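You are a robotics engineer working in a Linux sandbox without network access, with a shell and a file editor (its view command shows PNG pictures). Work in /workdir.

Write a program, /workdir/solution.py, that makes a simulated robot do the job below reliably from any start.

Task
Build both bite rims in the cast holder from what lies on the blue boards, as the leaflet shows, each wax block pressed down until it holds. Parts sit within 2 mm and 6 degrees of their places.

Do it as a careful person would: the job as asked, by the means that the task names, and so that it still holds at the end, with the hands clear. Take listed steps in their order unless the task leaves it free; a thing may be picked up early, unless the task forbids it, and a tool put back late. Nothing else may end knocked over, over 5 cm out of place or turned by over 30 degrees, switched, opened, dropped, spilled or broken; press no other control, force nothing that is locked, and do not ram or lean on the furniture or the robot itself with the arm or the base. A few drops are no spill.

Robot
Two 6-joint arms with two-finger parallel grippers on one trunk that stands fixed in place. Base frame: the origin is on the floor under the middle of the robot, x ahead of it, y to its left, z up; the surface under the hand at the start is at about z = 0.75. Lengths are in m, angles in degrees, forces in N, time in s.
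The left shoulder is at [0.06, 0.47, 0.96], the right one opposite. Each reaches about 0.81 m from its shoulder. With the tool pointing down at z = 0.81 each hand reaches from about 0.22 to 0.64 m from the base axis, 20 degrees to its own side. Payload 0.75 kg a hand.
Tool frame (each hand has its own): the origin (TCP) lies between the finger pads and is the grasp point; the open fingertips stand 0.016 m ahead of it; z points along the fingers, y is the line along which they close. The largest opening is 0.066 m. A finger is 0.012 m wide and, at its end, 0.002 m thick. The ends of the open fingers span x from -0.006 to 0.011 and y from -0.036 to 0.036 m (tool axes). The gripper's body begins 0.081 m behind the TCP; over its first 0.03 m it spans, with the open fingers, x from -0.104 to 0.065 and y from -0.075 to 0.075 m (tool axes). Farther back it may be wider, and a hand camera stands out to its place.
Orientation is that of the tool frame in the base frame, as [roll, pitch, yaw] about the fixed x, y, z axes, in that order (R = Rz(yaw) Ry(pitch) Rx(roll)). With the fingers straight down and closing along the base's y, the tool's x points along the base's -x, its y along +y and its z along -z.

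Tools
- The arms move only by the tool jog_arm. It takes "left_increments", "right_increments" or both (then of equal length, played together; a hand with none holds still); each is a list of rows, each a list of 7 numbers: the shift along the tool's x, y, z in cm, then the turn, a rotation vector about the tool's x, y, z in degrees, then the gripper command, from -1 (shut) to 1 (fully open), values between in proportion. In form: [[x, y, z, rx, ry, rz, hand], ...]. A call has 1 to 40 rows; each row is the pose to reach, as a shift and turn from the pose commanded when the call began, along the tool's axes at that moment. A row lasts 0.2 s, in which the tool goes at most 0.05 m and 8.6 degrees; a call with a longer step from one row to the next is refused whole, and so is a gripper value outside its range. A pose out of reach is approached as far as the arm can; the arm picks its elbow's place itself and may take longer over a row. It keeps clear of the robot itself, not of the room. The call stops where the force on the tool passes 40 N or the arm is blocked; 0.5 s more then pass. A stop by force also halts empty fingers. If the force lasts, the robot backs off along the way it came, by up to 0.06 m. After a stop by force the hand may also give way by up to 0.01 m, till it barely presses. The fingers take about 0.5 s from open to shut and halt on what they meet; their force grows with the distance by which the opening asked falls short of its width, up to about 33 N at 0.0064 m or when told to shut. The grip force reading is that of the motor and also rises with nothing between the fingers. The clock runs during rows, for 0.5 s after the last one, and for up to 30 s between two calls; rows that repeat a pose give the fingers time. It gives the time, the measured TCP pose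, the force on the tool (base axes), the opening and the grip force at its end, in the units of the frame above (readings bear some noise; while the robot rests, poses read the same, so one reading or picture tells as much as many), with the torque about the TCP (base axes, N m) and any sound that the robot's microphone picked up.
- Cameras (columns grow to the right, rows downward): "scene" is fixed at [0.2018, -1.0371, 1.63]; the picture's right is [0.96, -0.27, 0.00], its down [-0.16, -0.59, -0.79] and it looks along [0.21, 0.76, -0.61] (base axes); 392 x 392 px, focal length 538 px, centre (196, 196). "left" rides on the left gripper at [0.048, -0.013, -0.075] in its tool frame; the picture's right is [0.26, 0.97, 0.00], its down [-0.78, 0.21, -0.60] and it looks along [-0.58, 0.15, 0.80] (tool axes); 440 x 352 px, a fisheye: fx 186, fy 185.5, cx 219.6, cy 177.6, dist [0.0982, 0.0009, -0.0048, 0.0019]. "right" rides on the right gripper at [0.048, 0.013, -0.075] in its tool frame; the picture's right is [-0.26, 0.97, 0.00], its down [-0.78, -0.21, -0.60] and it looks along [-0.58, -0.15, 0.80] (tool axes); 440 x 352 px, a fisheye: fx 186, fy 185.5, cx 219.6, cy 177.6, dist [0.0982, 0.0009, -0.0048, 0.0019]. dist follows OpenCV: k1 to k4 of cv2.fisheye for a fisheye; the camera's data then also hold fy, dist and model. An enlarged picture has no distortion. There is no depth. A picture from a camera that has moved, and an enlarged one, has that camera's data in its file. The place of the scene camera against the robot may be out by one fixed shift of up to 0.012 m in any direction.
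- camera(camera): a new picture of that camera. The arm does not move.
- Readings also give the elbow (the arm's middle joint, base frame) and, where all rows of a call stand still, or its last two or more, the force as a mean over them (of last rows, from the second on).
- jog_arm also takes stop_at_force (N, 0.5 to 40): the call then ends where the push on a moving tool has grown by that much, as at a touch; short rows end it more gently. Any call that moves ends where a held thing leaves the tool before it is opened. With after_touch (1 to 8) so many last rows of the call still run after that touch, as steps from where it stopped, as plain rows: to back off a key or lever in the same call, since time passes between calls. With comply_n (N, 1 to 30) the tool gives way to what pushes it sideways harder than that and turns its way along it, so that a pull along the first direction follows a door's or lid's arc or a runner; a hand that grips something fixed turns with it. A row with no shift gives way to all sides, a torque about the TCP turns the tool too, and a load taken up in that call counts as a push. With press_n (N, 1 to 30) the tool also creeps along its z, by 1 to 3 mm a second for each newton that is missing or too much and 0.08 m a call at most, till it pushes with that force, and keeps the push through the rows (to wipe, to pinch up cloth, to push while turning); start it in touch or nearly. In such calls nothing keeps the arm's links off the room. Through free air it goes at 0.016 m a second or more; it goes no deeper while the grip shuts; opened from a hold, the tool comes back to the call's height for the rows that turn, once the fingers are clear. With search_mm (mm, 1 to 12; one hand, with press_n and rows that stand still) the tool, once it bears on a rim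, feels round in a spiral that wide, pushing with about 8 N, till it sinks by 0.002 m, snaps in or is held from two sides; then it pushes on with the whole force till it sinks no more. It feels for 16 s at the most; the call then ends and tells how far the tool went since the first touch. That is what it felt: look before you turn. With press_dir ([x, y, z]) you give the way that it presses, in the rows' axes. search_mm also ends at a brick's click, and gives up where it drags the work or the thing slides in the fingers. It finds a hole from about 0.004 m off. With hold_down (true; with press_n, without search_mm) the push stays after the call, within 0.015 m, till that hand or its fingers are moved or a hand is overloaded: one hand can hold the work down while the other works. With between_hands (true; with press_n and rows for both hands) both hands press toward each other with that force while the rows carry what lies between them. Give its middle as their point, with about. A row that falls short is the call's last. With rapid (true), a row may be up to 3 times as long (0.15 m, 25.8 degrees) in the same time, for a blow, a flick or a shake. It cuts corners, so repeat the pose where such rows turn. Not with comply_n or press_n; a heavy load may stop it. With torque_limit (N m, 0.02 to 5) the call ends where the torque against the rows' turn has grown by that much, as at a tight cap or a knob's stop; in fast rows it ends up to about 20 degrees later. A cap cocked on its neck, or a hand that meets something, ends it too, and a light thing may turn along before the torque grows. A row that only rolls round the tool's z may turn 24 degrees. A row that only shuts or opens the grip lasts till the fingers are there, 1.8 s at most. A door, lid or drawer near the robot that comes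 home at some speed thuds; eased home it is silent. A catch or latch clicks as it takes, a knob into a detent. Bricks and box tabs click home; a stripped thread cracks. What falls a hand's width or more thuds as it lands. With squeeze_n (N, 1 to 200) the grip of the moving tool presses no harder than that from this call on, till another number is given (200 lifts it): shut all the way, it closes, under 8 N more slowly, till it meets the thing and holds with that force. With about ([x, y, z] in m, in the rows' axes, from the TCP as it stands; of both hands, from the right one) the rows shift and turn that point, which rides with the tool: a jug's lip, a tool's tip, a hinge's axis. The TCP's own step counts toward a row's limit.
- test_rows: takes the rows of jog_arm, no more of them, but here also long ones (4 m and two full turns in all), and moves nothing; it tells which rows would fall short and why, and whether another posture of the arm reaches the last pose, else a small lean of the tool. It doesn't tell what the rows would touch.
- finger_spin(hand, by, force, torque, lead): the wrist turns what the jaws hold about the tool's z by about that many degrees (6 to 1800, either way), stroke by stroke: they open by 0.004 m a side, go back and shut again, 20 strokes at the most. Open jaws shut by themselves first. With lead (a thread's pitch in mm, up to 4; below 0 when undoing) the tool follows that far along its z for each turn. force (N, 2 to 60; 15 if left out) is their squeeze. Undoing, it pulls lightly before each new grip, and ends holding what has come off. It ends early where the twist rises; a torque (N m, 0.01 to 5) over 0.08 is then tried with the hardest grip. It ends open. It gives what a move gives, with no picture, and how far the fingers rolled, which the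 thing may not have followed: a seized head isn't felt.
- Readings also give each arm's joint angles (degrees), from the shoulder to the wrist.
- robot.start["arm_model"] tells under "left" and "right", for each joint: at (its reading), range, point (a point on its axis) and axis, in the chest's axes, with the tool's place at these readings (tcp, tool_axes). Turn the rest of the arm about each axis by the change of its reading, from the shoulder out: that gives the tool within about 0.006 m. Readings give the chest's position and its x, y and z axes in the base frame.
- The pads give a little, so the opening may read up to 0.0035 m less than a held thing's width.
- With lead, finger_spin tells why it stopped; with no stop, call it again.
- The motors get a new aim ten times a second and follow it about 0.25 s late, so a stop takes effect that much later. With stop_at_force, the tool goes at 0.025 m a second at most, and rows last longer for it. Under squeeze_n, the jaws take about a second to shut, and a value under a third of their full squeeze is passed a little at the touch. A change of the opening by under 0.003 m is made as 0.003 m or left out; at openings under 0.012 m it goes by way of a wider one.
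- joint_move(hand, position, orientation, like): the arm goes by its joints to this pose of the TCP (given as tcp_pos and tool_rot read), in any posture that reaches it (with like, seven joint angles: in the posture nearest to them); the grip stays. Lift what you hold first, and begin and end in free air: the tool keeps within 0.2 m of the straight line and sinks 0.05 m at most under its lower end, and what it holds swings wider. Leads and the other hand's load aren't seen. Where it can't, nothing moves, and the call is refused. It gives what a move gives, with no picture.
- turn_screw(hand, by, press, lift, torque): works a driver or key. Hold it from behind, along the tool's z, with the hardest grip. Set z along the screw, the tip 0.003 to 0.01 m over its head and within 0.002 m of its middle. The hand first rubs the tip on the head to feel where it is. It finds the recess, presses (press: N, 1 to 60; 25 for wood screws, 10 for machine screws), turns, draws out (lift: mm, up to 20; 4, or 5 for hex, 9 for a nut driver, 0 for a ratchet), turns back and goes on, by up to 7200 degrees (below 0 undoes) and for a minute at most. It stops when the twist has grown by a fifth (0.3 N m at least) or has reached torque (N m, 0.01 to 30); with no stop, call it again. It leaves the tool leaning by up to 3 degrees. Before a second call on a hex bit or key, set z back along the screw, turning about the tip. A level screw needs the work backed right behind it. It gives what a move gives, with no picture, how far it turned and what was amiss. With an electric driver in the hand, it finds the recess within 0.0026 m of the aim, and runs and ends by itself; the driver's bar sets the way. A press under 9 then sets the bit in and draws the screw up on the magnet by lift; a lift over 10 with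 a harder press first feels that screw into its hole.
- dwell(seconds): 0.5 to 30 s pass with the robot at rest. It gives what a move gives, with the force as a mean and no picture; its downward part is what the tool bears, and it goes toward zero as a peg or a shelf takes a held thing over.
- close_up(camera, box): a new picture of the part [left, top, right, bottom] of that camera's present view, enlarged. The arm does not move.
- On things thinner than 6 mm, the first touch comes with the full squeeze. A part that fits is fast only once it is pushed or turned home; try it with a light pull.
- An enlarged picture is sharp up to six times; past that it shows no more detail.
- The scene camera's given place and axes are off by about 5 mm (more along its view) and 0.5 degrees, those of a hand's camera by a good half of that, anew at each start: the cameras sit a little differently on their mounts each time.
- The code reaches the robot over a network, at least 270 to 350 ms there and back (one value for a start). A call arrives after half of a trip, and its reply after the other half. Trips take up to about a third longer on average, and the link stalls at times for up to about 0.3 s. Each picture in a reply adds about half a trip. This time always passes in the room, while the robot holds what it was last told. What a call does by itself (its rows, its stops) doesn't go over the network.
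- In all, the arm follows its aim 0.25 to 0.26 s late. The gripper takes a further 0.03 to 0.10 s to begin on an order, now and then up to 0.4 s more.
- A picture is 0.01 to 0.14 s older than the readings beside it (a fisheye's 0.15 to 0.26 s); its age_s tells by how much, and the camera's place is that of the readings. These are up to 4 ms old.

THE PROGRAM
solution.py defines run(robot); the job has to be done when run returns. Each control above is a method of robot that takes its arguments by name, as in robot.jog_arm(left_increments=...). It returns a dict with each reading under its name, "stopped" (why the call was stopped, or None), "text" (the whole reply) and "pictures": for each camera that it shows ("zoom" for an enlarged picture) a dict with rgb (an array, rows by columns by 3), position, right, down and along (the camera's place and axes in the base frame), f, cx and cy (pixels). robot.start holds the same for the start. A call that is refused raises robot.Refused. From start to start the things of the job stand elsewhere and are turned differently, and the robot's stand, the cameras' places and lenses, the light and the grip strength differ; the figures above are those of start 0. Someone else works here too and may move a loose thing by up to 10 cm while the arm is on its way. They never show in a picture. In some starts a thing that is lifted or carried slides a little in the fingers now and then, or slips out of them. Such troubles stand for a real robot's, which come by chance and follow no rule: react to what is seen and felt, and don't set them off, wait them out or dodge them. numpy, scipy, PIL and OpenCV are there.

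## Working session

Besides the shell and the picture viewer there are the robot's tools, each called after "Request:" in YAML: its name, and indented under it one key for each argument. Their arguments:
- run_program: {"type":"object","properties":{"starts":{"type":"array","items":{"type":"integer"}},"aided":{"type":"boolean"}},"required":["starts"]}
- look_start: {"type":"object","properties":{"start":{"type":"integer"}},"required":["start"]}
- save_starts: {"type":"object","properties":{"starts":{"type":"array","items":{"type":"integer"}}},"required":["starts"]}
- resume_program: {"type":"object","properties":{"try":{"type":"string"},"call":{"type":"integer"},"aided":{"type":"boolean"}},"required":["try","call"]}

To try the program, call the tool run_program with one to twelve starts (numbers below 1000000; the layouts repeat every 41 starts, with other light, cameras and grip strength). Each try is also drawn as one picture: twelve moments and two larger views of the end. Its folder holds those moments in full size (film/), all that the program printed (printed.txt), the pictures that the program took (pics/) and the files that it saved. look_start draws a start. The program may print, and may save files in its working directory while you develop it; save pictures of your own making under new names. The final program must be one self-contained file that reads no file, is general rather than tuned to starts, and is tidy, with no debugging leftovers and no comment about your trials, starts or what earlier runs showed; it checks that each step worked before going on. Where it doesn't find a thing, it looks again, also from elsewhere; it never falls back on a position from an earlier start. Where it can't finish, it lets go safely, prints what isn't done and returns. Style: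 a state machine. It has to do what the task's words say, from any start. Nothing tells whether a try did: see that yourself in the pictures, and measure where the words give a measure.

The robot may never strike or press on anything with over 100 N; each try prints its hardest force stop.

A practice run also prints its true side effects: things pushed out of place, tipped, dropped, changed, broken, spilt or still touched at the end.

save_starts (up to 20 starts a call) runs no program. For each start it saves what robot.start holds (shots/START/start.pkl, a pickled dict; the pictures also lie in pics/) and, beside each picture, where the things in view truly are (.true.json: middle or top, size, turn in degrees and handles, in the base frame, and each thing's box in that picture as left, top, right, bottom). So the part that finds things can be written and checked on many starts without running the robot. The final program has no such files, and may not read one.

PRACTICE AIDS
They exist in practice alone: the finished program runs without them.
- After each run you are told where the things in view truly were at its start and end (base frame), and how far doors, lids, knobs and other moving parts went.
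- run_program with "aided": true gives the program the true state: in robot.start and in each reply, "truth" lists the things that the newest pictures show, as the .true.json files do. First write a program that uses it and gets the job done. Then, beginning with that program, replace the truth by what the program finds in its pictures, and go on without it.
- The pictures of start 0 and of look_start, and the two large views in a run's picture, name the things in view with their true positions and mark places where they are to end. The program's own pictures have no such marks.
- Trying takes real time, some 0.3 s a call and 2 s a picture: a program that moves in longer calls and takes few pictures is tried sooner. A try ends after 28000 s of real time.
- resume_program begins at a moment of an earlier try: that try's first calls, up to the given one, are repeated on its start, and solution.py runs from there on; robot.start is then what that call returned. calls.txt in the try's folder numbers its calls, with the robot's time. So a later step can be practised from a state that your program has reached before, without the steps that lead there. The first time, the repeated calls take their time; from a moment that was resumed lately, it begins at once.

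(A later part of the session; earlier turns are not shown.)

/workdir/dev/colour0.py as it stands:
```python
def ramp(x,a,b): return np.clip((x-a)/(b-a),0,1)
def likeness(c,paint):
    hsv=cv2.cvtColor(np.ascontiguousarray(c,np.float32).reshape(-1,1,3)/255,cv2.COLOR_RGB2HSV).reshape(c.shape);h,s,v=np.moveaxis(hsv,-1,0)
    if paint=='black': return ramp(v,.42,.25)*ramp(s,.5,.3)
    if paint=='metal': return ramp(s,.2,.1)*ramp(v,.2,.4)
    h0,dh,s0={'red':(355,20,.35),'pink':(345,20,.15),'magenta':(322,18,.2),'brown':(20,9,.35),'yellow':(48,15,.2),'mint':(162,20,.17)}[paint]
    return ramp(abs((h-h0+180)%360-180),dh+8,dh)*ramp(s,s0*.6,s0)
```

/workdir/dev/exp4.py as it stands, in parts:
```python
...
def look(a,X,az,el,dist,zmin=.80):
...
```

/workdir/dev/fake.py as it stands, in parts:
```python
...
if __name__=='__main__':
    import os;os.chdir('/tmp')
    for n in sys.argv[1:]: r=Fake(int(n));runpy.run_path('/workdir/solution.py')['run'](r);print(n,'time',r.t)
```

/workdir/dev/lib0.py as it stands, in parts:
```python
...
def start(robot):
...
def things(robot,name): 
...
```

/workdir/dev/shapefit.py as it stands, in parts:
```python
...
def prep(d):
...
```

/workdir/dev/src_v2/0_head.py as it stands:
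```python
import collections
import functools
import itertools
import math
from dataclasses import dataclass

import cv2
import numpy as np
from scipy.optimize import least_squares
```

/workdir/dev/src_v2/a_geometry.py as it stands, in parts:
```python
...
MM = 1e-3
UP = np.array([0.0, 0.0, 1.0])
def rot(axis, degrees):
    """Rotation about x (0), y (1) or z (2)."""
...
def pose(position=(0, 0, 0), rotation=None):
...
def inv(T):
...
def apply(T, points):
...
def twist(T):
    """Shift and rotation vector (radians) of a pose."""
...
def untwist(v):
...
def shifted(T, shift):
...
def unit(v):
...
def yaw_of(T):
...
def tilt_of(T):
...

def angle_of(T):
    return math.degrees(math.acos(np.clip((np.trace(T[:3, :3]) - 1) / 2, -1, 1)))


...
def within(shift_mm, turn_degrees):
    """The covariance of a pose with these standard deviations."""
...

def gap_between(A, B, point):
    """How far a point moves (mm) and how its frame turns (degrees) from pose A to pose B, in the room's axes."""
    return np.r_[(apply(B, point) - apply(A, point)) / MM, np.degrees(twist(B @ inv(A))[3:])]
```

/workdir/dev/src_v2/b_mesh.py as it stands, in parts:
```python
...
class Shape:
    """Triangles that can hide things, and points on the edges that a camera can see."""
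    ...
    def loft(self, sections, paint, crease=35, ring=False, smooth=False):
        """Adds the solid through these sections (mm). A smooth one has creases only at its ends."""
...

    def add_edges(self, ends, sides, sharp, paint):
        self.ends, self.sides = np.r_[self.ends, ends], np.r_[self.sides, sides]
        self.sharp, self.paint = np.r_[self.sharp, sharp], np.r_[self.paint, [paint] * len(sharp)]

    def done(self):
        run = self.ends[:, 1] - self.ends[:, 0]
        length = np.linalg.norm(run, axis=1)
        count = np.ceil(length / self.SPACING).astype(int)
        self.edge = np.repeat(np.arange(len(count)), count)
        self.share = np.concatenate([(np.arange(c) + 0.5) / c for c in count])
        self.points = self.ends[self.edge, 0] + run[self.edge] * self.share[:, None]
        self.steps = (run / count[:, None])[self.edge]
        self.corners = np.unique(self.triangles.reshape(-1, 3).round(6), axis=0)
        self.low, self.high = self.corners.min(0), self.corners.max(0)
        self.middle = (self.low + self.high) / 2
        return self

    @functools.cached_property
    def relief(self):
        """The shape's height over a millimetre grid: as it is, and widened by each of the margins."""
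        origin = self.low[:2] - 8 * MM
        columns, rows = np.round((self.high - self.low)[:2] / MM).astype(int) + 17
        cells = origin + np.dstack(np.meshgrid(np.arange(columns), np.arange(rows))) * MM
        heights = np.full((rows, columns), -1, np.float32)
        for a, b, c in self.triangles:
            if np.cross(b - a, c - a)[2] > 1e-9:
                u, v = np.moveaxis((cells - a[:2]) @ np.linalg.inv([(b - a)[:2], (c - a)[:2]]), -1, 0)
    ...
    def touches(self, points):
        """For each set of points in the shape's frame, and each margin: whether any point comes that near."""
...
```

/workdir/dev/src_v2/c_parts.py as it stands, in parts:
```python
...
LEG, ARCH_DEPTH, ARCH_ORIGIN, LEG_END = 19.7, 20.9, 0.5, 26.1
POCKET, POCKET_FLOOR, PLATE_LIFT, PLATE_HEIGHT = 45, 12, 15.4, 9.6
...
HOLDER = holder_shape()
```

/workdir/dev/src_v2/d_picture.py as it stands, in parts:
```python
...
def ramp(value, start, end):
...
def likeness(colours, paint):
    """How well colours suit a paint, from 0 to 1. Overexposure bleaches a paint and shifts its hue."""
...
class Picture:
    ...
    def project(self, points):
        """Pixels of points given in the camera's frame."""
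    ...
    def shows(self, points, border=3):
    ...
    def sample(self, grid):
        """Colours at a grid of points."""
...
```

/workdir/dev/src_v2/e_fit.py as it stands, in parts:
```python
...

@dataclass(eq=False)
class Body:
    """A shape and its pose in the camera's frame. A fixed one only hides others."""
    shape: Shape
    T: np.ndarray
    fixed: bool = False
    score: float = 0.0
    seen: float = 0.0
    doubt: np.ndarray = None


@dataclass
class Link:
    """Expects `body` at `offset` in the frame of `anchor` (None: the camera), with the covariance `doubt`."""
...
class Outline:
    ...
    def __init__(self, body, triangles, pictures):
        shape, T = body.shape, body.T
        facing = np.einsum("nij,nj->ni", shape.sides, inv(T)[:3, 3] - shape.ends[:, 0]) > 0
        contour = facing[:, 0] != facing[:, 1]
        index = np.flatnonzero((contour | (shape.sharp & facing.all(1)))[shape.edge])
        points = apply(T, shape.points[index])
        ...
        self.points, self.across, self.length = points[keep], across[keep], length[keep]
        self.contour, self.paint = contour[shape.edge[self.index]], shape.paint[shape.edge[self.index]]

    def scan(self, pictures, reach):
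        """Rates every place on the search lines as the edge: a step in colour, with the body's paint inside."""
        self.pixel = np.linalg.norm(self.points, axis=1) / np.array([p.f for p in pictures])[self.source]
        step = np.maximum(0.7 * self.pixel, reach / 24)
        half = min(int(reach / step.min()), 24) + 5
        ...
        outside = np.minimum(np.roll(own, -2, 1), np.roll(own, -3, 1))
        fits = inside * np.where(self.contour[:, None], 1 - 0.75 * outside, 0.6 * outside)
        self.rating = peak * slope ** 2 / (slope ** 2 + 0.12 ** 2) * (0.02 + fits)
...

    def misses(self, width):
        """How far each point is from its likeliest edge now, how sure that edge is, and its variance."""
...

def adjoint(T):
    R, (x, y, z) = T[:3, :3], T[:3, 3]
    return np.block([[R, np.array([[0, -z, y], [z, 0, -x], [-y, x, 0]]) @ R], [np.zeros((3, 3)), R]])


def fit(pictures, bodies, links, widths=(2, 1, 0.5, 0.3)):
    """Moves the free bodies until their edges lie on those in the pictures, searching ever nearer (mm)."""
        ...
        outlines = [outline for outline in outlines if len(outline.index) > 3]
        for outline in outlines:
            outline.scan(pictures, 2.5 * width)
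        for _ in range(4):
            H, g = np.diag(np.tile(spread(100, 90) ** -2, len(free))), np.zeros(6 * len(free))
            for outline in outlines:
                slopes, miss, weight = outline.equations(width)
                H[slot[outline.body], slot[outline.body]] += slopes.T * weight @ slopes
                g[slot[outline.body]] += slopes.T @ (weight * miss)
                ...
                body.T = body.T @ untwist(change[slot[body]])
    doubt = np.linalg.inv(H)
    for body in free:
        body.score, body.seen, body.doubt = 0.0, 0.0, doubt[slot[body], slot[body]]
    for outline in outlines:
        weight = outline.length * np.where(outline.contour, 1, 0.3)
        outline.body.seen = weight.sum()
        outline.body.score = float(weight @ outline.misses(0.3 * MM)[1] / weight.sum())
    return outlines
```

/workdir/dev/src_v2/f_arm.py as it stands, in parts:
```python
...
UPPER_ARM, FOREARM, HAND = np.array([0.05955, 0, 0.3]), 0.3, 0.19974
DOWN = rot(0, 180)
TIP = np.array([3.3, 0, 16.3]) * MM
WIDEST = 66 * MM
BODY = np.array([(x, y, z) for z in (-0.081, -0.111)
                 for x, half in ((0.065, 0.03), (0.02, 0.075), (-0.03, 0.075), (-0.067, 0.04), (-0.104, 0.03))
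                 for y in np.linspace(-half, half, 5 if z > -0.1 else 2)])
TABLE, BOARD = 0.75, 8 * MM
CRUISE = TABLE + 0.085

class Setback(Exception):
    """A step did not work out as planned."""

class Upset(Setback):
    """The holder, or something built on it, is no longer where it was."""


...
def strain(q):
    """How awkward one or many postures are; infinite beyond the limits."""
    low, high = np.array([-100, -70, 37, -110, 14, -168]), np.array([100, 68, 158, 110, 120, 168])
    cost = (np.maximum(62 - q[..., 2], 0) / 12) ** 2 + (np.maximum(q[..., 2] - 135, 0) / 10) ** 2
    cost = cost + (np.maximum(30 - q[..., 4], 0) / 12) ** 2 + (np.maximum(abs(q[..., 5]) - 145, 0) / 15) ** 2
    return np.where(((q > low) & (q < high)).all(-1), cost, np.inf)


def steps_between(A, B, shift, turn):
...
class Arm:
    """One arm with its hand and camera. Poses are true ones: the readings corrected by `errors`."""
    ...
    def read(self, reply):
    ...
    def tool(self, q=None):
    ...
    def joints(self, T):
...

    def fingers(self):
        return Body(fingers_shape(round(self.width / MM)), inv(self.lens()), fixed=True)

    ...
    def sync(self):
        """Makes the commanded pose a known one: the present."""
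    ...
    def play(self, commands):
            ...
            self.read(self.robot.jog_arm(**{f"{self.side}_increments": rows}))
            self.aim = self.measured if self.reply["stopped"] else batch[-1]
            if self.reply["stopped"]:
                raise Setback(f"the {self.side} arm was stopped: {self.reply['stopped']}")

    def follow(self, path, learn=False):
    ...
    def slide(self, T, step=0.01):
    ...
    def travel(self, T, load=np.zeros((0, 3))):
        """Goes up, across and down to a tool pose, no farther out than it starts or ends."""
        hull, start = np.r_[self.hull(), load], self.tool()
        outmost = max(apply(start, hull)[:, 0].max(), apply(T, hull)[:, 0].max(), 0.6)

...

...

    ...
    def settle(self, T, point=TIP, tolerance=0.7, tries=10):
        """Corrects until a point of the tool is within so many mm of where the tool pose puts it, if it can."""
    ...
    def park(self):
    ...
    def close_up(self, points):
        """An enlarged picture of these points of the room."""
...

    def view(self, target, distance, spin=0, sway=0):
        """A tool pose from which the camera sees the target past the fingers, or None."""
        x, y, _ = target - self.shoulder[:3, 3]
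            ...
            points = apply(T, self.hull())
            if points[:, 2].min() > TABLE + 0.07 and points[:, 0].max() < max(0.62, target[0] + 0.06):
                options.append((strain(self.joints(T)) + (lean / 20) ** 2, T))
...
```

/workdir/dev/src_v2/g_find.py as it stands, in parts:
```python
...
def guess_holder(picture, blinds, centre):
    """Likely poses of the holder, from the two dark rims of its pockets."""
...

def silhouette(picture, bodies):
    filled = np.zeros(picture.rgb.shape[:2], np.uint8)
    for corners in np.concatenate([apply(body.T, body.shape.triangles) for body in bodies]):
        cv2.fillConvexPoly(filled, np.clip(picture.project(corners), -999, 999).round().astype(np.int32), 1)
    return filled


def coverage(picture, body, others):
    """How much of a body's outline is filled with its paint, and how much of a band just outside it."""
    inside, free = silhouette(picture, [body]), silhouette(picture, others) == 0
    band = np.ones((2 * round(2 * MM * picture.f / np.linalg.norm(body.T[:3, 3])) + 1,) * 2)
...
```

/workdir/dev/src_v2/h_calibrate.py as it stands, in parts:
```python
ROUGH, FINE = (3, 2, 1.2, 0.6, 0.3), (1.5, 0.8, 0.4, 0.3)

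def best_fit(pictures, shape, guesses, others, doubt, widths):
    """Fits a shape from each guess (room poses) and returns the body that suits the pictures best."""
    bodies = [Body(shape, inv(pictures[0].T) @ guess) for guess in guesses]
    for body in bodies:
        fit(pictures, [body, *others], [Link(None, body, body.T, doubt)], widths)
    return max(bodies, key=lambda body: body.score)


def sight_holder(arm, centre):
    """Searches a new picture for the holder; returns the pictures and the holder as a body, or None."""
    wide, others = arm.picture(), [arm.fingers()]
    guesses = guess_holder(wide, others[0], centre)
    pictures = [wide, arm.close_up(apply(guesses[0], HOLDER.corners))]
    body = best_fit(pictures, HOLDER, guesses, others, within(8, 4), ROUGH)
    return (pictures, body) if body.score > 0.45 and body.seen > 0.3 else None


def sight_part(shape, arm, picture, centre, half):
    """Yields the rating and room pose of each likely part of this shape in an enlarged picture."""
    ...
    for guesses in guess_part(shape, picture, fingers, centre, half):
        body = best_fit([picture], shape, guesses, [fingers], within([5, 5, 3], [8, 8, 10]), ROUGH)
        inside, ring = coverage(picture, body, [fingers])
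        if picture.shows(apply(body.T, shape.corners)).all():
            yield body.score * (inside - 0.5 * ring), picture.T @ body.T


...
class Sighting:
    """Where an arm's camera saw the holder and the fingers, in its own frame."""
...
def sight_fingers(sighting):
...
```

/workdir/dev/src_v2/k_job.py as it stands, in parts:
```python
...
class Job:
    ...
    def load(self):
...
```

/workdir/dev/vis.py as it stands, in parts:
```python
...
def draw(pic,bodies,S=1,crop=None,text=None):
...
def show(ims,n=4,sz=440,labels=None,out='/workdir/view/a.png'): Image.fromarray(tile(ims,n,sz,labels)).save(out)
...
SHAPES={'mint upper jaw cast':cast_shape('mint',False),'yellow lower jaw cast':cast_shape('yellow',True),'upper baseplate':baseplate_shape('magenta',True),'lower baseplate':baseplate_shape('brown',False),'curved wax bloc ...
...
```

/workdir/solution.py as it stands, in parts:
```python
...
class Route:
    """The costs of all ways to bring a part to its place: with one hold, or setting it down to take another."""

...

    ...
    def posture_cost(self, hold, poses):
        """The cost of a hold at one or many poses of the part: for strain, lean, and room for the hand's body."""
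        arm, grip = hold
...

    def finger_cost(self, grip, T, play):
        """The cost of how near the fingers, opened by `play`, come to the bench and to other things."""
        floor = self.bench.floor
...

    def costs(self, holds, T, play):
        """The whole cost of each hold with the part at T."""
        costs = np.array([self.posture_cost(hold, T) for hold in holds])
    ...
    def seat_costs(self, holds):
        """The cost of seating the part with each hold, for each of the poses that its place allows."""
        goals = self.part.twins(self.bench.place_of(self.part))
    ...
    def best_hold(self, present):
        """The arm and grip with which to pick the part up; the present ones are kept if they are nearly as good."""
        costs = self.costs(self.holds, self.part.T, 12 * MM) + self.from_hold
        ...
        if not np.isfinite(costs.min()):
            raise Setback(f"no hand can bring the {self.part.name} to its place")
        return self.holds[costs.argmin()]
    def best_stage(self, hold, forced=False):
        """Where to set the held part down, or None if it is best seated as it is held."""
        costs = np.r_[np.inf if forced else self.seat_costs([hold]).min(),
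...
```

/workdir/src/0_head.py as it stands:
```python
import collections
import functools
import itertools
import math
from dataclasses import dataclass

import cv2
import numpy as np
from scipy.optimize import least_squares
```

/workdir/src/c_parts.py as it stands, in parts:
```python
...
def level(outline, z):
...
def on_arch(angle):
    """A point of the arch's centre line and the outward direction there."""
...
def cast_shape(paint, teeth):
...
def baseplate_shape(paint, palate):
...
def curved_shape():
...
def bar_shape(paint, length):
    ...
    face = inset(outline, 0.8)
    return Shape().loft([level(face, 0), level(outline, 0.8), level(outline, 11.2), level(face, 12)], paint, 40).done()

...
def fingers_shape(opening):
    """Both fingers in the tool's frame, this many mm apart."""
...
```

```bash
cd /workdir/dev; export OMP_NUM_THREADS=1; cat > hyp3.py <<'E'
from shapefit import *
O={(o[0],o[1]):o for k in(0,1) for o in pickle.load(open(f'/tmp/hyp{k}.pkl','rb'))};DD={(d['run'],d['n']):d for d in D};ims=[];lab=[]
for spec in sys.argv[1:]:
    r,n=spec.split(':');key=('015_start'+r,int(n));d=DD[key];pic,f=prep(d);H=O[key][5]
    for k in((90,8),(90,'f'),(0,8)):
        b=Body(SHAPES[d['truth']['name']],inv(pic.T)@H[k][3]);ims.append(draw(pic,[b,f],3,crop=True));lab.append('%s %s %.2f tilt %.0f'%(spec,k,H[k][0],tilt_of(H[k][3])))
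show(ims,3,520,lab)
E
python hyp3.py 3:369 2:371
```

```text
(no output)
```

View /workdir/view/a.png

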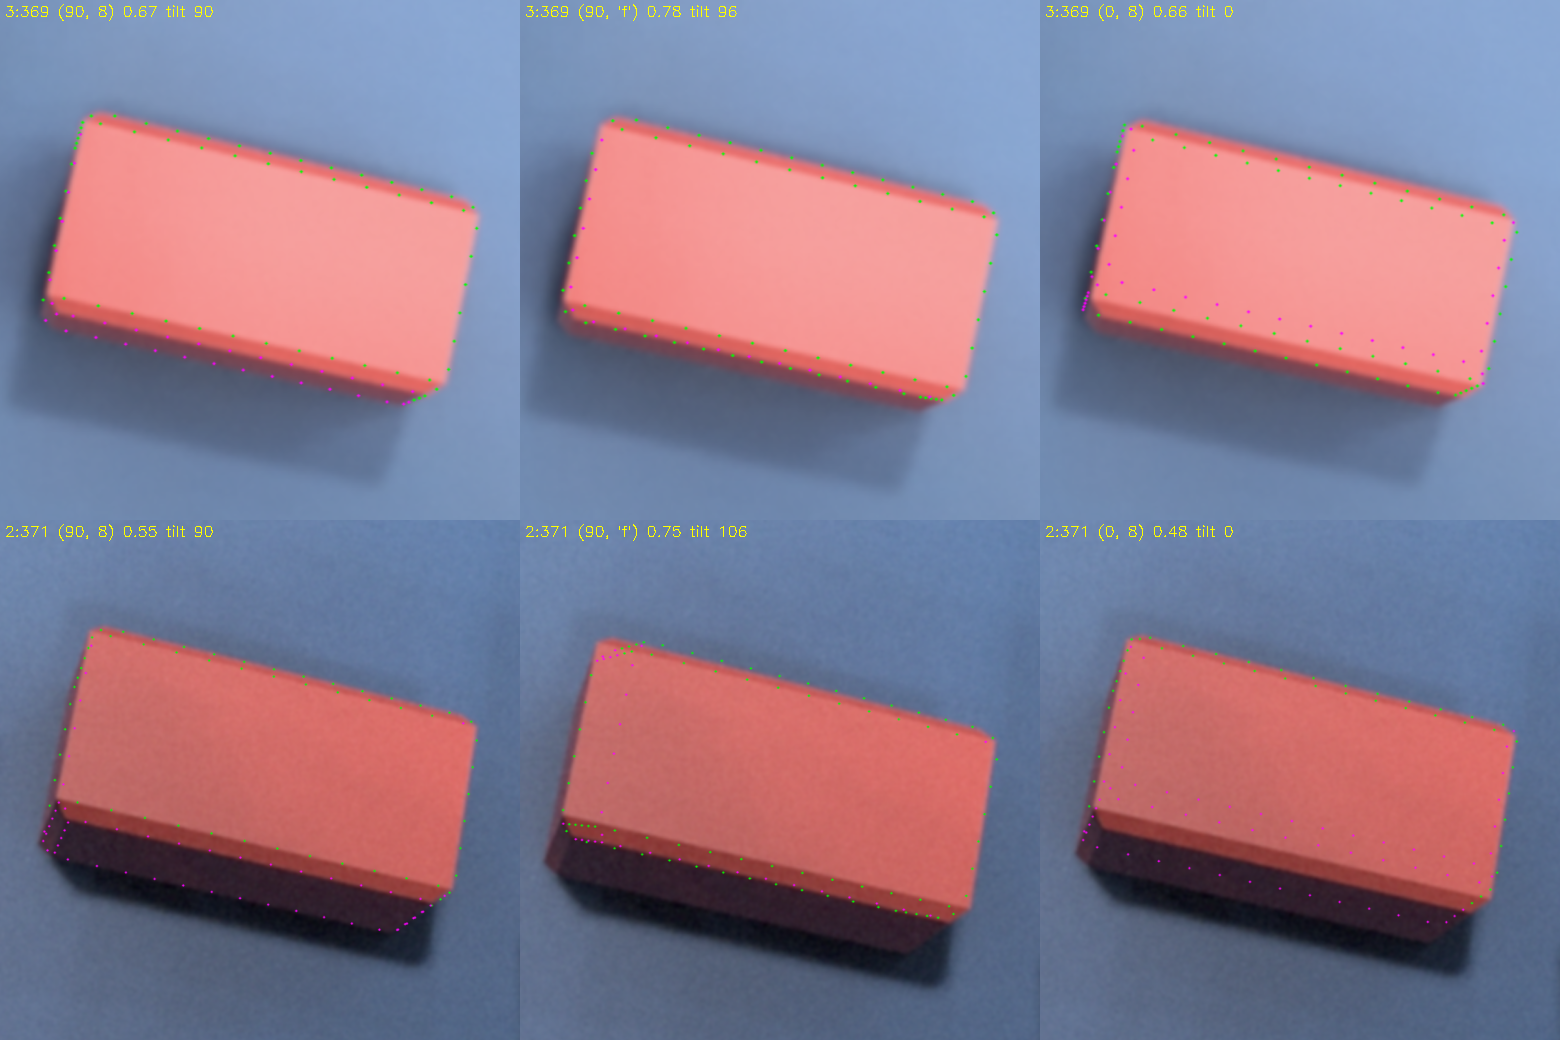

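```bash
cd /workdir; python - <<'E'
p='/workdir/src/e_fit.py';s=open(p).read()
s=s.replace('''        self.contour, self.paint = contour[shape.edge[self.index]], shape.paint[shape.edge[self.index]]
''','''        edge = shape.edge[self.index]
        self.contour, self.paint = contour[edge], shape.paint[edge]
        self.foot = self.contour & ((shape.sides[edge] @ (pictures[0].T @ T)[2, :3]).min(1) < -0.6)
''')
s=s.replace('''        fits = inside *''','''        inside = np.maximum(inside, FOOT * self.foot[:, None] * inside.max(1, keepdims=True)**FP)
        fits = inside *''')
s=s.replace("weight = outline.length * np.where(outline.contour, 1, 0.3)","weight = outline.length * np.where(outline.foot, FW, np.where(outline.contour, 1, CW))")
s=s.replace("@dataclass(eq=False)\nclass Body","import os\nFOOT,FP,FW,CW=eval(os.environ.get('P','0,0,1,.3'))\n@dataclass(eq=False)\nclass Body")
open(p,'w').write(s)
E
cd dev; export OMP_NUM_THREADS=1; cat > hyp2.py <<'E'
from vis import *
O=sum((pickle.load(open(f'/tmp/hyp{k}.pkl','rb')) for k in(0,1)),[]);O.sort(key=lambda o:(o[0],o[1]))
def merit(h): return h[0]-.5*h[1]-.004*h[2]
rows={};tl=[];st={0:[],90:[]}
for run,n,t,obl,dist,H in O:
    flat=t['tilt'] in(0,1,89,90,91,179,180);sh=SHAPES[t['name']];roll=90 if 45<t['tilt']<135 else 0
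    if flat:
        h=8 if t['centre'][2]-(sh.high[2]/2 if not roll else .005)>.754 else 0;L=H[roll,h]
        rows.setdefault(t['name'][:12]+str(roll),[]).append((merit(H[roll,'f'])-merit(L),(apply(L[3],sh.middle)[2]-t['centre'][2])*1e3,L[0]))
        if (90,0) in H: st[roll].append(merit(L)-merit(H[90-roll,h]))
    elif not(run.endswith('t7') and n>260): tl.append(merit(H[0,'f'])-max(merit(H[0,0]),merit(H[0,8])))
print(' tilted gap',np.percentile(tl,[0,10,50]),'stance margin up',np.percentile(st[0],[0,5,50]),'side',np.percentile(st[90],[0,5,20,50]))
for k,v in rows.items():
    v=np.array(v,float);print('  ',k,len(v),'gap',np.percentile(v[:,0],[50,90,100]),'z',v[:,1].mean().round(2),v[:,1].std().round(2),'score',np.percentile(v[:,2],[0,10,50]))
E
for P in 0,0,1,.3 .3,0,1,.3 .3,0,.5,.5 .5,0,.5,.5; do export P; echo $P; python hyp.py 0 & python hyp.py 1; wait; python hyp2.py; done
```

```text
0,0,1,.3
 tilted gap [-0.09  0.13  0.2 ] stance margin up [0.02 0.08 0.26] side [-0.07 -0.04  0.02  0.12]
   mint upper j0 22 gap [0.   0.01 0.03] z 0.74 0.69 score [0.67 0.7  0.77]
   upper basepl0 30 gap [0.01 0.05 0.08] z -0.71 0.85 score [0.45 0.59 0.76]
   curved wax b0 92 gap [0.01 0.07 0.08] z -0.17 0.63 score [0.62 0.7  0.79]
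   straight red0 88 gap [0.   0.06 0.16] z -0.0 0.55 score [0.6  0.66 0.74]
   yellow lower0 5 gap [0.01 0.02 0.02] z 0.84 1.3 score [0.66 0.71 0.8 ]
   lower basepl0 7 gap [-0.    0.02  0.03] z -0.24 0.71 score [0.45 0.46 0.63]
   straight pin0 44 gap [0.01 0.02 0.12] z 0.86 0.43 score [0.52 0.56 0.75]
   straight pin90 22 gap [0.02 0.13 0.14] z 1.09 0.45 score [0.41 0.47 0.64]
   straight red90 62 gap [0.09 0.16 0.18] z -0.13 0.79 score [0.55 0.63 0.7 ]
.3,0,1,.3
 tilted gap [-0.08  0.12  0.21] stance margin up [0.03 0.1  0.26] side [0.02 0.07 0.09 0.18]
   mint upper j0 22 gap [0.   0.01 0.02] z 0.77 0.64 score [0.7  0.71 0.77]
   upper basepl0 30 gap [0.01 0.04 0.07] z -0.55 0.74 score [0.61 0.66 0.77]
   curved wax b0 92 gap [0.01 0.07 0.08] z -0.17 0.63 score [0.62 0.7  0.79]
   straight red0 88 gap [0.   0.02 0.07] z 0.09 0.52 score [0.66 0.69 0.75]
   yellow lower0 5 gap [0.01 0.02 0.02] z 0.85 1.3 score [0.66 0.71 0.8 ]
   lower basepl0 7 gap [0.   0.02 0.02] z 0.38 0.41 score [0.55 0.56 0.68]
   straight pin0 44 gap [0.   0.01 0.03] z 0.88 0.41 score [0.56 0.65 0.75]
   straight pin90 22 gap [0.02 0.06 0.07] z 1.14 0.44 score [0.56 0.59 0.65]
   straight red90 62 gap [0.03 0.06 0.07] z 0.15 0.47 score [0.65 0.71 0.74]
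.3,0,.5,.5
 tilted gap [-0.01  0.12  0.22] stance margin up [0.04 0.08 0.23] side [0.02 0.09 0.14 0.21]
   mint upper j0 22 gap [0.   0.02 0.05] z 0.77 0.64 score [0.68 0.69 0.77]
   upper basepl0 30 gap [0.   0.02 0.04] z -0.55 0.74 score [0.66 0.67 0.75]
   curved wax b0 92 gap [0.01 0.06 0.08] z -0.17 0.63 score [0.62 0.69 0.78]
   straight red0 88 gap [0.   0.02 0.07] z 0.09 0.52 score [0.6  0.64 0.7 ]
   yellow lower0 5 gap [0.01 0.02 0.02] z 0.85 1.3 score [0.65 0.71 0.8 ]
   lower basepl0 7 gap [-0.    0.01  0.01] z 0.38 0.41 score [0.58 0.58 0.66]
   straight pin0 44 gap [0.   0.01 0.04] z 0.88 0.41 score [0.53 0.6  0.7 ]
   straight pin90 22 gap [0.01 0.06 0.08] z 1.14 0.44 score [0.49 0.52 0.57]
   straight red90 62 gap [0.01 0.04 0.05] z 0.15 0.47 score [0.6  0.69 0.71]
.5,0,.5,.5
 tilted gap [-0.02  0.12  0.23] stance margin up [0.04 0.09 0.22] side [0.02 0.09 0.15 0.23]
   mint upper j0 22 gap [0.01 0.02 0.05] z 0.84 0.48 score [0.66 0.69 0.77]
   upper basepl0 30 gap [0.   0.02 0.03] z -0.46 0.75 score [0.68 0.7  0.75]
   curved wax b0 92 gap [0.01 0.06 0.08] z -0.17 0.63 score [0.62 0.69 0.78]
   straight red0 88 gap [0.   0.01 0.07] z 0.1 0.53 score [0.61 0.65 0.7 ]
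   yellow lower0 5 gap [0.01 0.02 0.02] z 0.85 1.3 score [0.65 0.71 0.8 ]
   lower basepl0 7 gap [-0.  0.  0.] z 0.51 0.26 score [0.6  0.61 0.67]
   straight pin0 44 gap [0.01 0.01 0.04] z 0.89 0.41 score [0.53 0.61 0.7 ]
   straight pin90 22 gap [0.01 0.03 0.06] z 1.15 0.43 score [0.5  0.53 0.59]
   straight red90 62 gap [0.   0.03 0.03] z 0.17 0.47 score [0.61 0.7  0.72]
```

```bash
cd /workdir/dev; python - <<'E'
from vis import *
S=pickle.load(open('/workdir/shots/1/start.pkl','rb'));print(S['arm_model']['left']['range'])
L=pickle.load(open('/workdir/runs/015_start5/log.pkl','rb'))
print([e['reply']['text'] for e in L if 'out of reach' in e.get('reply',{}).get('text','')][0][:420])
E
cd ../runs; cat 015_start{4,10,16}/trace.txt | grep " miss" | awk '{print $0}' | sed 's/.*obs \[\([^]]*\)\].*/\1/' | awk '{print NF": "$0}' | sort | uniq | shuf -n 24 --random-source=/workdir/solution.py | paste - - - -
```

```text
[[-175.0, 175.0], [-104.0, 70.0], [0.0, 0.0], [2.0, 178.0], [-175.0, 175.0], [-105.0, 126.0], [-175.0, 175.0]]
clock: 522.0
left_tcp_pos: [0.5963, 0.0581, 0.8153]
left_tool_rot: [-174.7, -34.4, -47.2]
left_contact_force: [1.0, 0.5, 2.0]
left_moment: [0.13, -0.05, -0.33]
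left_grip_width: 0.0104
left_gripper_force: 32.5
left_joint angles: [37.4, 55.2, 0.0, 54.8, 0.6, 35.1, 171.4]
left_elbow: [0.2831, 0.3003, 1.082]
left hand out of reach, approached as far as the arm can: row 4 (row 4: joint 6 at its end (1 is at the shoulder);
5:  64  80  83  76  68	4:  74  69  77  67	4:  65  68  68  68	4:  66  63  77  75
2:  74  56	5:  74  54  70  76  68	4:  69  67  78  77	3:  71  77  84
4:  71  69  78  78	3:  64  64  64	5:  76  58  71  75  68	5:  61  76  66  75  68
4:  63  41  63  69	3:  60  72  77	4:  73  42  64  70	3:  68  65  63
3:  67  52  70	2:  61  76	3:  73  64  85	5:  60  75  85  78  75
4:  73  42  53  58	4:  68  69  71  68	3:  70  59  57	5:  63  82  76  77  65
```

```bash
cd /workdir; python - <<'E'
def edit(name,*pairs):
    p='/workdir/src/'+name+'.py';s=open(p).read()
    for a,b in pairs:
        assert s.count(a)==1,(name,a,s.count(a));s=s.replace(a,b)
    open(p,'w').write(s)
edit('a_geometry',('''def gap_between''','''def adjoint(T):
    R, (x, y, z) = T[:3, :3], T[:3, 3]
    return np.block([[R, np.array([[0, -z, y], [z, 0, -x], [-y, x, 0]]) @ R], [np.zeros((3, 3)), R]])


def gap_between'''))
edit('b_mesh',("np.r_[self.paint, [paint] * len(sharp)]","np.r_[self.paint, np.broadcast_to(paint, len(sharp))]"),
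('''    def add_edges(''','''    def include(self, other, T):
        self.triangles = np.r_[self.triangles, apply(T, other.triangles)]
        self.add_edges(apply(T, other.ends), other.sides @ T[:3, :3].T, other.sharp, other.paint)

    def add_edges('''),
('''    def done(self):
''','''    def done(self, rolls=()):
        """Completes the shape. `rolls` are the angles about y at which it can also lie."""
        self.rolls = rolls
'''),
('''    @functools.cached_property
''','''    def rolled(self, T, degrees):
        return T @ pose(self.middle, rot(1, degrees)) @ pose(-self.middle)

    def laid(self, T, height):
        """The nearest pose in which the shape lies flat at this height."""
        axis = abs(T[2, :3]).argmax() if self.rolls else 2
        top = T[:3, axis] * np.sign(T[2, axis])
        R = untwist(np.r_[0, 0, 0, unit(np.cross(top, UP)) * math.acos(min(top[2], 1))])[:3, :3] @ T[:3, :3]
        lowest = ((self.corners - self.middle) @ R[2]).min()
        return pose(np.r_[apply(T, self.middle)[:2], height - lowest], R) @ pose(-self.middle)

    @functools.cached_property
'''))
edit('c_parts',('''    return Shape().loft([level(face, 0), level(outline, 0.8), level(outline, 11.2), level(face, 12)], paint, 40).done()''',
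'''    sections = [level(face, 0), level(outline, 0.8), level(outline, 11.2), level(face, 12)]
    return Shape().loft(sections, paint, crease=40).done(rolls=(90, -90, 180))'''))
edit('e_fit',("import os\nFOOT,FP,FW,CW=eval(os.environ.get('P','0,0,1,.3'))\n",""),
("FOOT * self.foot[:, None] * inside.max(1, keepdims=True)**FP","0.4 * self.foot[:, None]"),
('''        """Rates every place on the search lines as the edge: a step in colour, with the body's paint inside."""''',
'''        """Rates every place on the search lines as the edge: a step in colour, with the body's paint inside.

        The paint counts less at a body's foot, where a glossy flank mirrors the ground."""'''),
('''def adjoint(T):
    R, (x, y, z) = T[:3, :3], T[:3, 3]
    return np.block([[R, np.array([[0, -z, y], [z, 0, -x], [-y, x, 0]]) @ R], [np.zeros((3, 3)), R]])


''',''),
('''    """A shape and its pose in the camera's frame. A fixed one only hides others."""''','''    """A shape and its pose in the camera's frame. A fixed one only hides others.

    A fit tells the length of edge in view, the share of it that was found, and a merit that also counts how closely."""'''),
('''    score: float = 0.0
    seen: float = 0.0
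    doubt: np.ndarray = None
''','''    seen: float = 0.0
    score: float = 0.0
    merit: float = 0.0
'''),
('''    doubt = np.linalg.inv(H)
    for body in free:
        body.score, body.seen, body.doubt = 0.0, 0.0, doubt[slot[body], slot[body]]
    for outline in outlines:
        weight = outline.length * np.where(outline.foot, FW, np.where(outline.contour, 1, CW))
        outline.body.seen = weight.sum()
        outline.body.score = float(weight @ outline.misses(0.3 * MM)[1] / weight.sum())
    return outlines
''','''    for outline in outlines:
        body, weight = outline.body, outline.length * np.where(outline.contour & ~outline.foot, 1, 0.5)
        miss, sure, _ = outline.misses(0.3 * MM)
        body.seen, body.score = weight.sum(), np.average(sure, weights=weight)
        body.merit = body.score - 0.5 * math.sqrt(np.average(miss ** 2, weights=weight * sure)) / MM
    return outlines
'''))
edit('f_arm',("CRUISE = TABLE + 0.085","CRUISE = TABLE + 0.095\nSURELY_FREE = 0.61"),
('''                 for y in np.linspace(-half, half, 5 if z > -0.1 else 2)])''','''                 for y in np.linspace(-half, half, 5 if z > -0.1 else 2)] + [(0, 0, -HAND)])'''),
('''class Upset(Setback):''','''class Lost(Setback):
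    """A part is not where it was expected."""


class Upset(Setback):'''),
('''    low, high = np.array([-100, -70, 37, -110, 14, -168]), np.array([100, 68, 158, 110, 120, 168])
    cost = (np.maximum(62 - q[..., 2], 0) / 12) ** 2 + (np.maximum(q[..., 2] - 135, 0) / 10) ** 2
    cost = cost + (np.maximum(30 - q[..., 4], 0) / 12) ** 2 + (np.maximum(abs(q[..., 5]) - 145, 0) / 15) ** 2
    return np.where(((q > low) & (q < high)).all(-1), cost, np.inf)
''','''    low, high = np.array([-100, -70, 35, -125, 12, -168]), np.array([100, 65, 162, 125, 118, 168])
    easy_low, easy_high = np.array([-90, -55, 62, -100, 30, -138]), np.array([90, 55, 138, 100, 105, 138])
    cost = (((q - np.clip(q, easy_low, easy_high)) / 12) ** 2).sum(-1)
    return np.where(((q > low) & (q < high)).all(-1), cost, np.inf)
'''),
('''    def fingers(self):''','''    def clearance(self, points):
        """How far points of the hand keep from the robot's beam and from this arm's pedestal."""
        x, y, z = np.moveaxis(points - self.shoulder[:3, 3], -1, 0)
        blocks = (x - 0.105, z + 0.152), (np.hypot(x, y) - 0.092, z + 0.091)
        return np.minimum(*[np.hypot(np.maximum(out, 0), np.maximum(up, 0)) for out, up in blocks]).min(-1) - 0.03

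    def fingers(self):'''),
('''            self.aim = self.measured if self.reply["stopped"] else batch[-1]
            if self.reply["stopped"]:
                raise Setback(f"the {self.side} arm was stopped: {self.reply['stopped']}")
''','''            trouble = self.reply["stopped"] or ("out of reach" in self.reply["text"] and "out of reach")
            self.aim = self.measured if trouble else batch[-1]
            if trouble:
                raise Setback(f"the {self.side} arm was stopped: {trouble}")
'''),
("apply(T, hull)[:, 0].max(), 0.6)","apply(T, hull)[:, 0].max(), SURELY_FREE)"),
('''    def view(self, target, distance, spin=0, sway=0):
        """A tool pose from which the camera sees the target past the fingers, or None."""''','''    def view(self, target, outmost, distance, spin=0, sway=0):
        """A tool pose, no farther out than `outmost`, from which the camera sees the target past the fingers."""'''),
("if points[:, 2].min() > TABLE + 0.07 and points[:, 0].max() < max(0.62, target[0] + 0.06):","if points[:, 2].min() > TABLE + 0.08 and points[:, 0].max() < outmost and self.clearance(points) > 0.02:"))
edit('g_find',('''def best_fit(pictures, shape, guesses, others, doubt, widths):
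    """Fits a shape from each guess (room poses) and returns the body that suits the pictures best."""
    bodies = [Body(shape, inv(pictures[0].T) @ guess) for guess in guesses]
    for body in bodies:
        fit(pictures, [body, *others], [Link(None, body, body.T, doubt)], widths)
    return max(bodies, key=lambda body: body.score)
''','''def best_fit(pictures, shape, guesses, blinds, doubt):
    """Fits a shape from each guess (room poses) and returns the body that suits the pictures best."""
    bodies = [Body(shape, inv(pictures[0].T) @ guess) for guess in guesses]
    for body in bodies:
        fit(pictures, [body, blinds], [Link(None, body, body.T, doubt)], ROUGH)
    return max(bodies, key=lambda body: body.score)
'''),
('''def sight_holder(arm, centre):
    """Searches a new picture for the holder; returns the pictures and the holder as a body, or None."""
    wide, others = arm.picture(), [arm.fingers()]
    guesses = guess_holder(wide, others[0], centre)
    pictures = [wide, arm.close_up(apply(guesses[0], HOLDER.corners))]
    body = best_fit(pictures, HOLDER, guesses, others, within(8, 4), ROUGH)
    return (pictures, body) if body.score > 0.45 and body.seen > 0.3 else None
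''','''def sight_holder(arm, shape, centre, known=()):
    """Searches a new picture for the holder, with all that is built on it. Returns a sighting, or None."""
    wide, fingers = arm.picture(), arm.fingers()
    guesses = [*guess_holder(wide, fingers, centre), *known]
    body = best_fit([wide, arm.close_up(apply(guesses[0], HOLDER.corners))], shape, guesses, fingers, within(8, 4))
    return Sighting(arm, arm.q, wide, body.T) if body.score > 0.45 and body.seen > 0.3 else None
'''),
('''        body = best_fit([picture], shape, guesses, [fingers], within([5, 5, 3], [8, 8, 10]), ROUGH)
        inside, ring = coverage(picture, body, [fingers])
        if picture.shows(apply(body.T, shape.corners)).all():
            yield body.score * (inside - 0.5 * ring), picture.T @ body.T
''','''        guesses += [shape.rolled(guesses[0], roll) for roll in shape.rolls[:1]]
        body = best_fit([picture], shape, guesses, fingers, within([5, 5, 3], [8, 8, 10]))
        inside, ring = coverage(picture, body, fingers)
        if picture.shows(apply(body.T, shape.corners)).all():
            T = picture.T @ body.T
            yield body.score * (inside - 0.5 * ring), shape.rolled(T, -shape.rolls[0]) if toppled(T, shape) else T
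'''.replace("shape.rolled(T, -shape.rolls[0]) if toppled(T, shape) else T","shape.rolled(T, -90) if shape.rolls and toppled(T) else T")),
("def coverage(picture, body, others):","def coverage(picture, body, blinds):"),("silhouette(picture, others) == 0","silhouette(picture, blinds) == 0"),("silhouette(picture, [body])","silhouette(picture, body)"),
('''def silhouette(picture, bodies):''','''def silhouette(picture, body):'''),("np.concatenate([apply(body.T, body.shape.triangles) for body in bodies]):\n        cv2","apply(body.T, body.shape.triangles):\n        cv2"))
edit('a_geometry',('''def angle_of(T):''','''def toppled(T):
    return tilt_of(T) > 50


def angle_of(T):'''))
E
cat > src/i_parts.py <<'E'


# ------------------------------------------------------------------ the parts and how to hold them

UPRIGHT_LEANS, ALL_LEANS = range(-56, 57, 8), range(-176, 180, 8)


@dataclass(eq=False)
class Grip:
    """The tool's pose in a part's frame, and the part's width between the fingers."""
    T: np.ndarray
    width: float
    cost: float


def grips_at(x, y, z, direction, width, cost=0.0, leans=UPRIGHT_LEANS):
    """Grips that close along a direction (degrees from x) at many leans, reaching down to z at x, y (mm)."""
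    grips = []
    for turn, lean in itertools.product((90, 270), leans):
        R = rot(2, direction + turn) @ rot(1, lean) @ DOWN
        tip = np.array([x, y, z], float)
        if leans is UPRIGHT_LEANS:
            corner = 4.85 * abs(R[2, 0])
            tip += corner * UP + (4.5 - corner) * R[:, 2] / -R[2, 2] * [1, 1, 0]
        grips.append(Grip(pose(tip * MM - R @ TIP, R), width * MM, cost))
    return grips


def arch_grips(angles, z, width, cost):
    """Grips that pinch the arch at these angles along it."""
    stations = [(*on_arch(angle), cost + ((angle - 90) / 38) ** 2) for angle in angles]
    return [grip for point, out, extra in stations
            for grip in grips_at(*point, z, math.degrees(math.atan2(out[1], out[0])), width, extra)]


@dataclass(eq=False)
class Part:
    """A thing of the job. It belongs at `seat` on its base, and is lowered there by way of the heights `hovers`.

    `T` is its pose in the room, and `offset` that on its base once it is in place. A part that is `askew` may be
    tilted by an unknown angle, and is laid flat before it is put on."""
    name: str
    shape: Shape
    base: "Part" = None
    seat: np.ndarray = None
    grips: list = ()
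    hovers: tuple = ()
    wax: bool = False
    rolling_grips: list = ()
    T: np.ndarray = None
    offset: np.ndarray = None
    askew: bool = False
    stagings: int = 0
    suspicion: int = 0
    mishaps: collections.Counter = field(default_factory=collections.Counter)

    def nominal(self):
        """Its place in the holder's frame."""
        return np.eye(4) if self.base is None else self.base.nominal() @ self.seat

    def corners(self):
        return apply(self.T, self.shape.corners)

    def middle(self):
        return apply(self.T, self.shape.middle)

    def twins(self, T):
        """The poses that look the same as this one."""
        return [T @ pose(rotation=rot(2, turn)) for turn in ((0, 180) if self.shape.rolls else (0,))]


def leaflet(holder):
    """The parts in the order in which they are put on."""
    def at(x, y, z):
        return pose(np.array([x, y, z]) * MM)

    def cast(name, shape, x):
        return Part(name, shape, holder, at(x, 0, POCKET_FLOOR),
                    grips_at(0, 8, 6.5, 0, 58) + grips_at(0, 0.5, 6.5, 90, 57, 1.5), (7,))

    def bars(paint, length, base, hovers):
        shape, grips = bar_shape(paint, length), grips_at(0, 0, 3.5, 0, 10) + grips_at(0, 0, 3.5, 90, length, 1.5)
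        return [Part(f"{which} {paint} block", shape, base, at(x, LEG_END - length / 2, PLATE_HEIGHT), grips, hovers,
                     wax=True, rolling_grips=grips_at(0, 0, 6, 90, length, 1.5, ALL_LEANS))
                for which, x in (("first", -LEG), ("second", LEG))]

    mint = cast("mint cast", cast_shape("mint", False), -POCKET)
    yellow = cast("yellow cast", cast_shape("yellow", True), POCKET)
    upper = Part("upper baseplate", baseplate_shape("magenta", True), mint, at(0, 0, PLATE_LIFT),
                 grips_at(0, 8, 3, 0, 55) + arch_grips((30, 60, 90, 120, 150), 3.5, 15, 3), (9,))
    lower = Part("lower baseplate", baseplate_shape("brown", False), yellow, at(0, 0, PLATE_LIFT),
                 grips_at(0, 8, 3, 0, 55) + arch_grips((22, 158), 3.5, 15, 1), (19, 8))
    curved = Part("curved block", curved_shape(), upper, at(0, 0, PLATE_HEIGHT),
                  arch_grips((30, 50, 70, 90, 110, 130, 150), 3.5, 10.5, 0), (3,), wax=True)
    return [mint, upper, curved, *bars("red", 24, upper, (15, 3)), yellow, lower, *bars("pink", 29.2, lower, (3,))]


# ------------------------------------------------------------------ what is where

CONVINCING = {"mint": 0.3, "yellow": 0.3, "magenta": 0.3, "brown": 0.3, "red": 0.4, "pink": 0.28}


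def around(point, half):
    return point + half * np.array([(1, 1, 0), (1, -1, 0), (-1, 1, 0), (-1, -1, 0)])


def levelled(T, height):
    return pose([T[0, 3], T[1, 3], height], rot(2, yaw_of(T)))


class Prior:
    """A pose that a part may have, within so many mm and degrees about a pivot (room axes).

    It has to fit better than others by its handicap."""

    def __init__(self, T, pivot, shift, turn, handicap=0.0, askew=False):
        A = adjoint(inv(T) @ pose(pivot))
        self.T, self.doubt, self.handicap, self.askew = T, A @ within(shift, turn) @ A.T, handicap, askew


class Floor:
    """A map of where the pictures showed bare bench or bare board."""

    ORIGIN, CELL, SIZE = np.array([0.14, -0.7]), 2 * MM, (350, 700)

    def __init__(self):
        self.cells = self.ORIGIN + np.moveaxis(np.indices(self.SIZE), 0, -1) * self.CELL
        self.votes, self.weight = np.zeros((2, *self.SIZE)), np.full((2, *self.SIZE), 1e-9)
        self.update()

    def add(self, picture, blinds):
        covered = cv2.dilate(silhouette(picture, blinds), np.ones((9, 9)))
        for n, (height, paint) in enumerate(((0, "bench"), (BOARD, "blue"))):
            points = apply(inv(picture.T), np.dstack([self.cells, np.full(self.SIZE, TABLE + height)]))
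            free = cv2.remap(covered, picture.project(points).astype(np.float32), None, cv2.INTER_NEAREST) == 0
            weight = picture.shows(points) * free * np.linalg.norm(points, axis=2) ** -6
            self.votes[n] += weight * likeness(picture.sample(points), paint)
            self.weight[n] += weight
        self.update()

    def update(self):
        bench, blue = (self.votes / self.weight > 0.4).astype(np.uint8)
        blue, boards = cv2.morphologyEx(blue, cv2.MORPH_OPEN, np.ones((9, 9))), np.zeros_like(blue)
        for patch in cv2.findContours(blue, cv2.RETR_EXTERNAL, cv2.CHAIN_APPROX_SIMPLE)[0]:
            if cv2.contourArea(patch) * self.CELL ** 2 > 0.008:
                cv2.fillConvexPoly(boards, cv2.boxPoints(cv2.minAreaRect(patch)).round().astype(np.int32), 1)
        front = boards.any(1).argmax()
        self.heights = TABLE + BOARD * boards
        self.cluttered = cv2.morphologyEx(bench | boards, cv2.MORPH_CLOSE, np.ones((33, 33))) == 0
        self.cluttered[:front + 60], bench[:front] = False, 0
        self.room, on_board, self.from_boards = [self.CELL * cv2.distanceTransform(mask, cv2.DIST_L2, 5)
                                                 for mask in (bench & ~boards, blue & boards, 1 - boards)]
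        self.room += on_board

    def at(self, points):
        cell = np.clip(np.round((points[..., :2] - self.ORIGIN) / self.CELL).astype(int), 0, np.array(self.SIZE) - 1)
        return cell[..., 0], cell[..., 1]

    def under(self, point):
        """The height at which a thing rests that has its weight over this point."""
        return self.heights[self.at(around(point, 2 * MM))].max()

    def skyline(self, things):
        """The heights of the bench with these things on it."""
        heights = self.heights.astype(np.float32)
        for corners in sorted((thing.corners() for thing in things), key=lambda corners: corners[:, 2].max()):
            outline = cv2.convexHull(np.c_[self.at(corners)[::-1]].astype(np.int32))
            cv2.fillConvexPoly(heights, outline, corners[:, 2].max())
        return cv2.dilate(heights, np.ones((13, 13)))

    def spots(self, radius):
        """Level places with this much bare room around them."""
        chosen = np.zeros(self.SIZE, bool)
        chosen[::12, ::12] = True
        chosen &= (self.room > radius) & (self.from_boards < 0.12)
        return np.c_[self.cells[chosen], self.heights[chosen]]


class Bench:
    """All that is known of where things are."""

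    def __init__(self):
        self.holder = Part("cast holder", HOLDER)
        self.parts = leaflet(self.holder)
        self.floor = Floor()
        self.letdowns = []

    def known(self):
        return [thing for thing in (self.holder, *self.parts) if thing.T is not None]

    def built(self):
        return [part for part in self.parts if part.offset is not None]

    def riders(self, thing):
        return [part for part in self.built() if part.base is thing]

    def assembly(self):
        """The holder and all that is built on it, as one shape."""
        shape = Shape()
        for thing in (self.holder, *self.built()):
            shape.include(thing.shape, inv(self.holder.T) @ thing.T)
        return shape.done()

    def outmost(self, point):
        """How far out the hand may go at a point without meeting what stands at the back of the bench."""
        return max(SURELY_FREE, point[0] + 0.06, 0 if self.holder.T is None else self.holder.T[0, 3] + 0.12)

    def move(self, thing, T):
        thing.T = T
        for part in self.riders(thing):
            self.move(part, T @ part.offset)

    def fix(self, part):
        """Records a part as sitting on its base."""
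        part.offset = levelled(inv(part.base.T) @ part.T, part.seat[2, 3])
        self.move(part, part.base.T @ part.offset)

    def unfix(self, part):
        """Records a part as loose again. Wax that holds stays on it."""
        part.offset = None
        for rider in self.riders(part):
            if not rider.wax:
                self.unfix(rider)

    def place_of(self, part):
        """Where a part belongs: midway between its place on its base and its place on the holder."""
        on_base = part.base.T @ part.seat
        half = twist(inv(on_base) @ self.holder.T @ part.nominal()) * [0.5, 0.5, 0, 0, 0, 0.5]
        return on_base @ untwist(half)

    def miss(self, part):
        """How far a part is from its place: across and up (mm), and turned (degrees)."""
        gap = min((gap_between(np.eye(4), inv(self.place_of(part)) @ T, part.shape.middle) for T in part.twins(part.T)),
                  key=lambda gap: abs(gap[3:]).sum())
        return np.linalg.norm(gap[:2]), gap[2], np.linalg.norm(gap[3:])

    def in_place(self, part):
        across, up, turned = self.miss(part)
        return across < 1.7 and up < 2.2 and turned < 4.5

    def other_stance(self, part):
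        """A straight block on its side instead of upright, or the reverse.

        Its top and bottom look alike; on its side it is taken to have rolled off a board."""
        def likelihood(T):
            return round(T[2, 2]) + self.floor.from_boards[self.floor.at(part.middle() + 0.015 * T[:3, 2])]

        return max((part.shape.rolled(part.T, roll) for roll in (90, -90)), key=likelihood)

    def lying(self, part, any_stance=True):
        """Priors for a loose part about where it was: flat on the bench or board, or else tilted."""
        middle, priors = part.middle(), []
        on_edge = np.ptp(self.floor.heights[self.floor.at(part.corners())]) > 0
        for n, T in enumerate([part.T, self.other_stance(part)] if any_stance and part.shape.rolls else [part.T]):
            flat = part.shape.laid(T, self.floor.under(middle))
            priors += [Prior(flat, middle, [4, 4, 1.3], [0.4, 0.4, 6], 0.02 * n, part.wax and on_edge),
                       Prior(T, middle, 4, [12, 12, 6], 0.02 * n + (0.06 if on_edge else 0.14), True)]
        return priors

    def seated(self, part):
        """Priors for a part that was let go on its base: down in its place, or else caught on something."""
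        flat = part.base.T @ levelled(inv(part.base.T) @ part.T, part.seat[2, 3])
        return [Prior(flat, part.middle(), [1.5, 1.5, 1], [0.4, 0.4, 3]), Prior(part.T, part.middle(), 3, 6, 0.07)]

    def track(self, arm, picture, part, prior, widths, at_holder):
        """Fits a part from a prior, and if asked what it is to sit on. Returns the fitted bodies."""
        eye, holder, base = inv(picture.T), self.holder, part.base
        bodies = {thing: Body(thing.shape, eye @ thing.T, fixed=True) for thing in self.known()
                  if np.linalg.norm(thing.middle() - part.middle()) < 0.15 or thing is holder or thing is base}
        bodies[part].T = eye @ prior.T
        links, carriers = [Link(None, bodies[part], bodies[part].T, prior.doubt)], [part]
        if at_holder:
            links.append(Link(None, bodies[holder], bodies[holder].T, within([3, 3, 0.7], [0.2, 0.2, 2])))
            if base is not holder:
                carriers.append(base)
                links.append(Link(bodies[holder], bodies[base], base.nominal(), within([1, 1, 0.15], [0.2, 0.2, 1.5])))
        links += [Link(bodies[carrier], bodies[block], block.offset, within([0.3, 0.3, 0.15], 0.4))
                  for carrier in carriers for block in self.riders(carrier) if block.wax and block in bodies]
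        for link in links:
            link.body.fixed = False
        fit([picture], [arm.fingers(), *bodies.values()], links, widths)
        return {thing: body for thing, body in bodies.items() if not body.fixed}

    def observe(self, arm, part, priors, widths, at_holder):
        """Takes a picture of a part and corrects its pose, and those of its base and the holder if asked."""
        holder, base, focus = self.holder, part.base, part.corners()
        self.move(holder, levelled(holder.T, TABLE))
        if at_holder:
            focus = np.r_[focus, around(apply(holder.T, [np.sign(part.nominal()[0, 3]) * POCKET * MM, 0, 0.015]), 0.03)]
        picture = arm.close_up(focus)
        fits = {prior: self.track(arm, picture, part, prior, widths, at_holder) for prior in priors}
        prior, bodies = max(fits.items(), key=lambda item: item[1][part].merit - item[0].handicap)
        for thing, least, trouble in ((holder, 0.35, Upset), (base, 0.22, Upset), (part, 0.38, Lost)):
            if thing in bodies and bodies[thing].score < least:
                raise trouble(f"the {thing.name} is not where it was expected")
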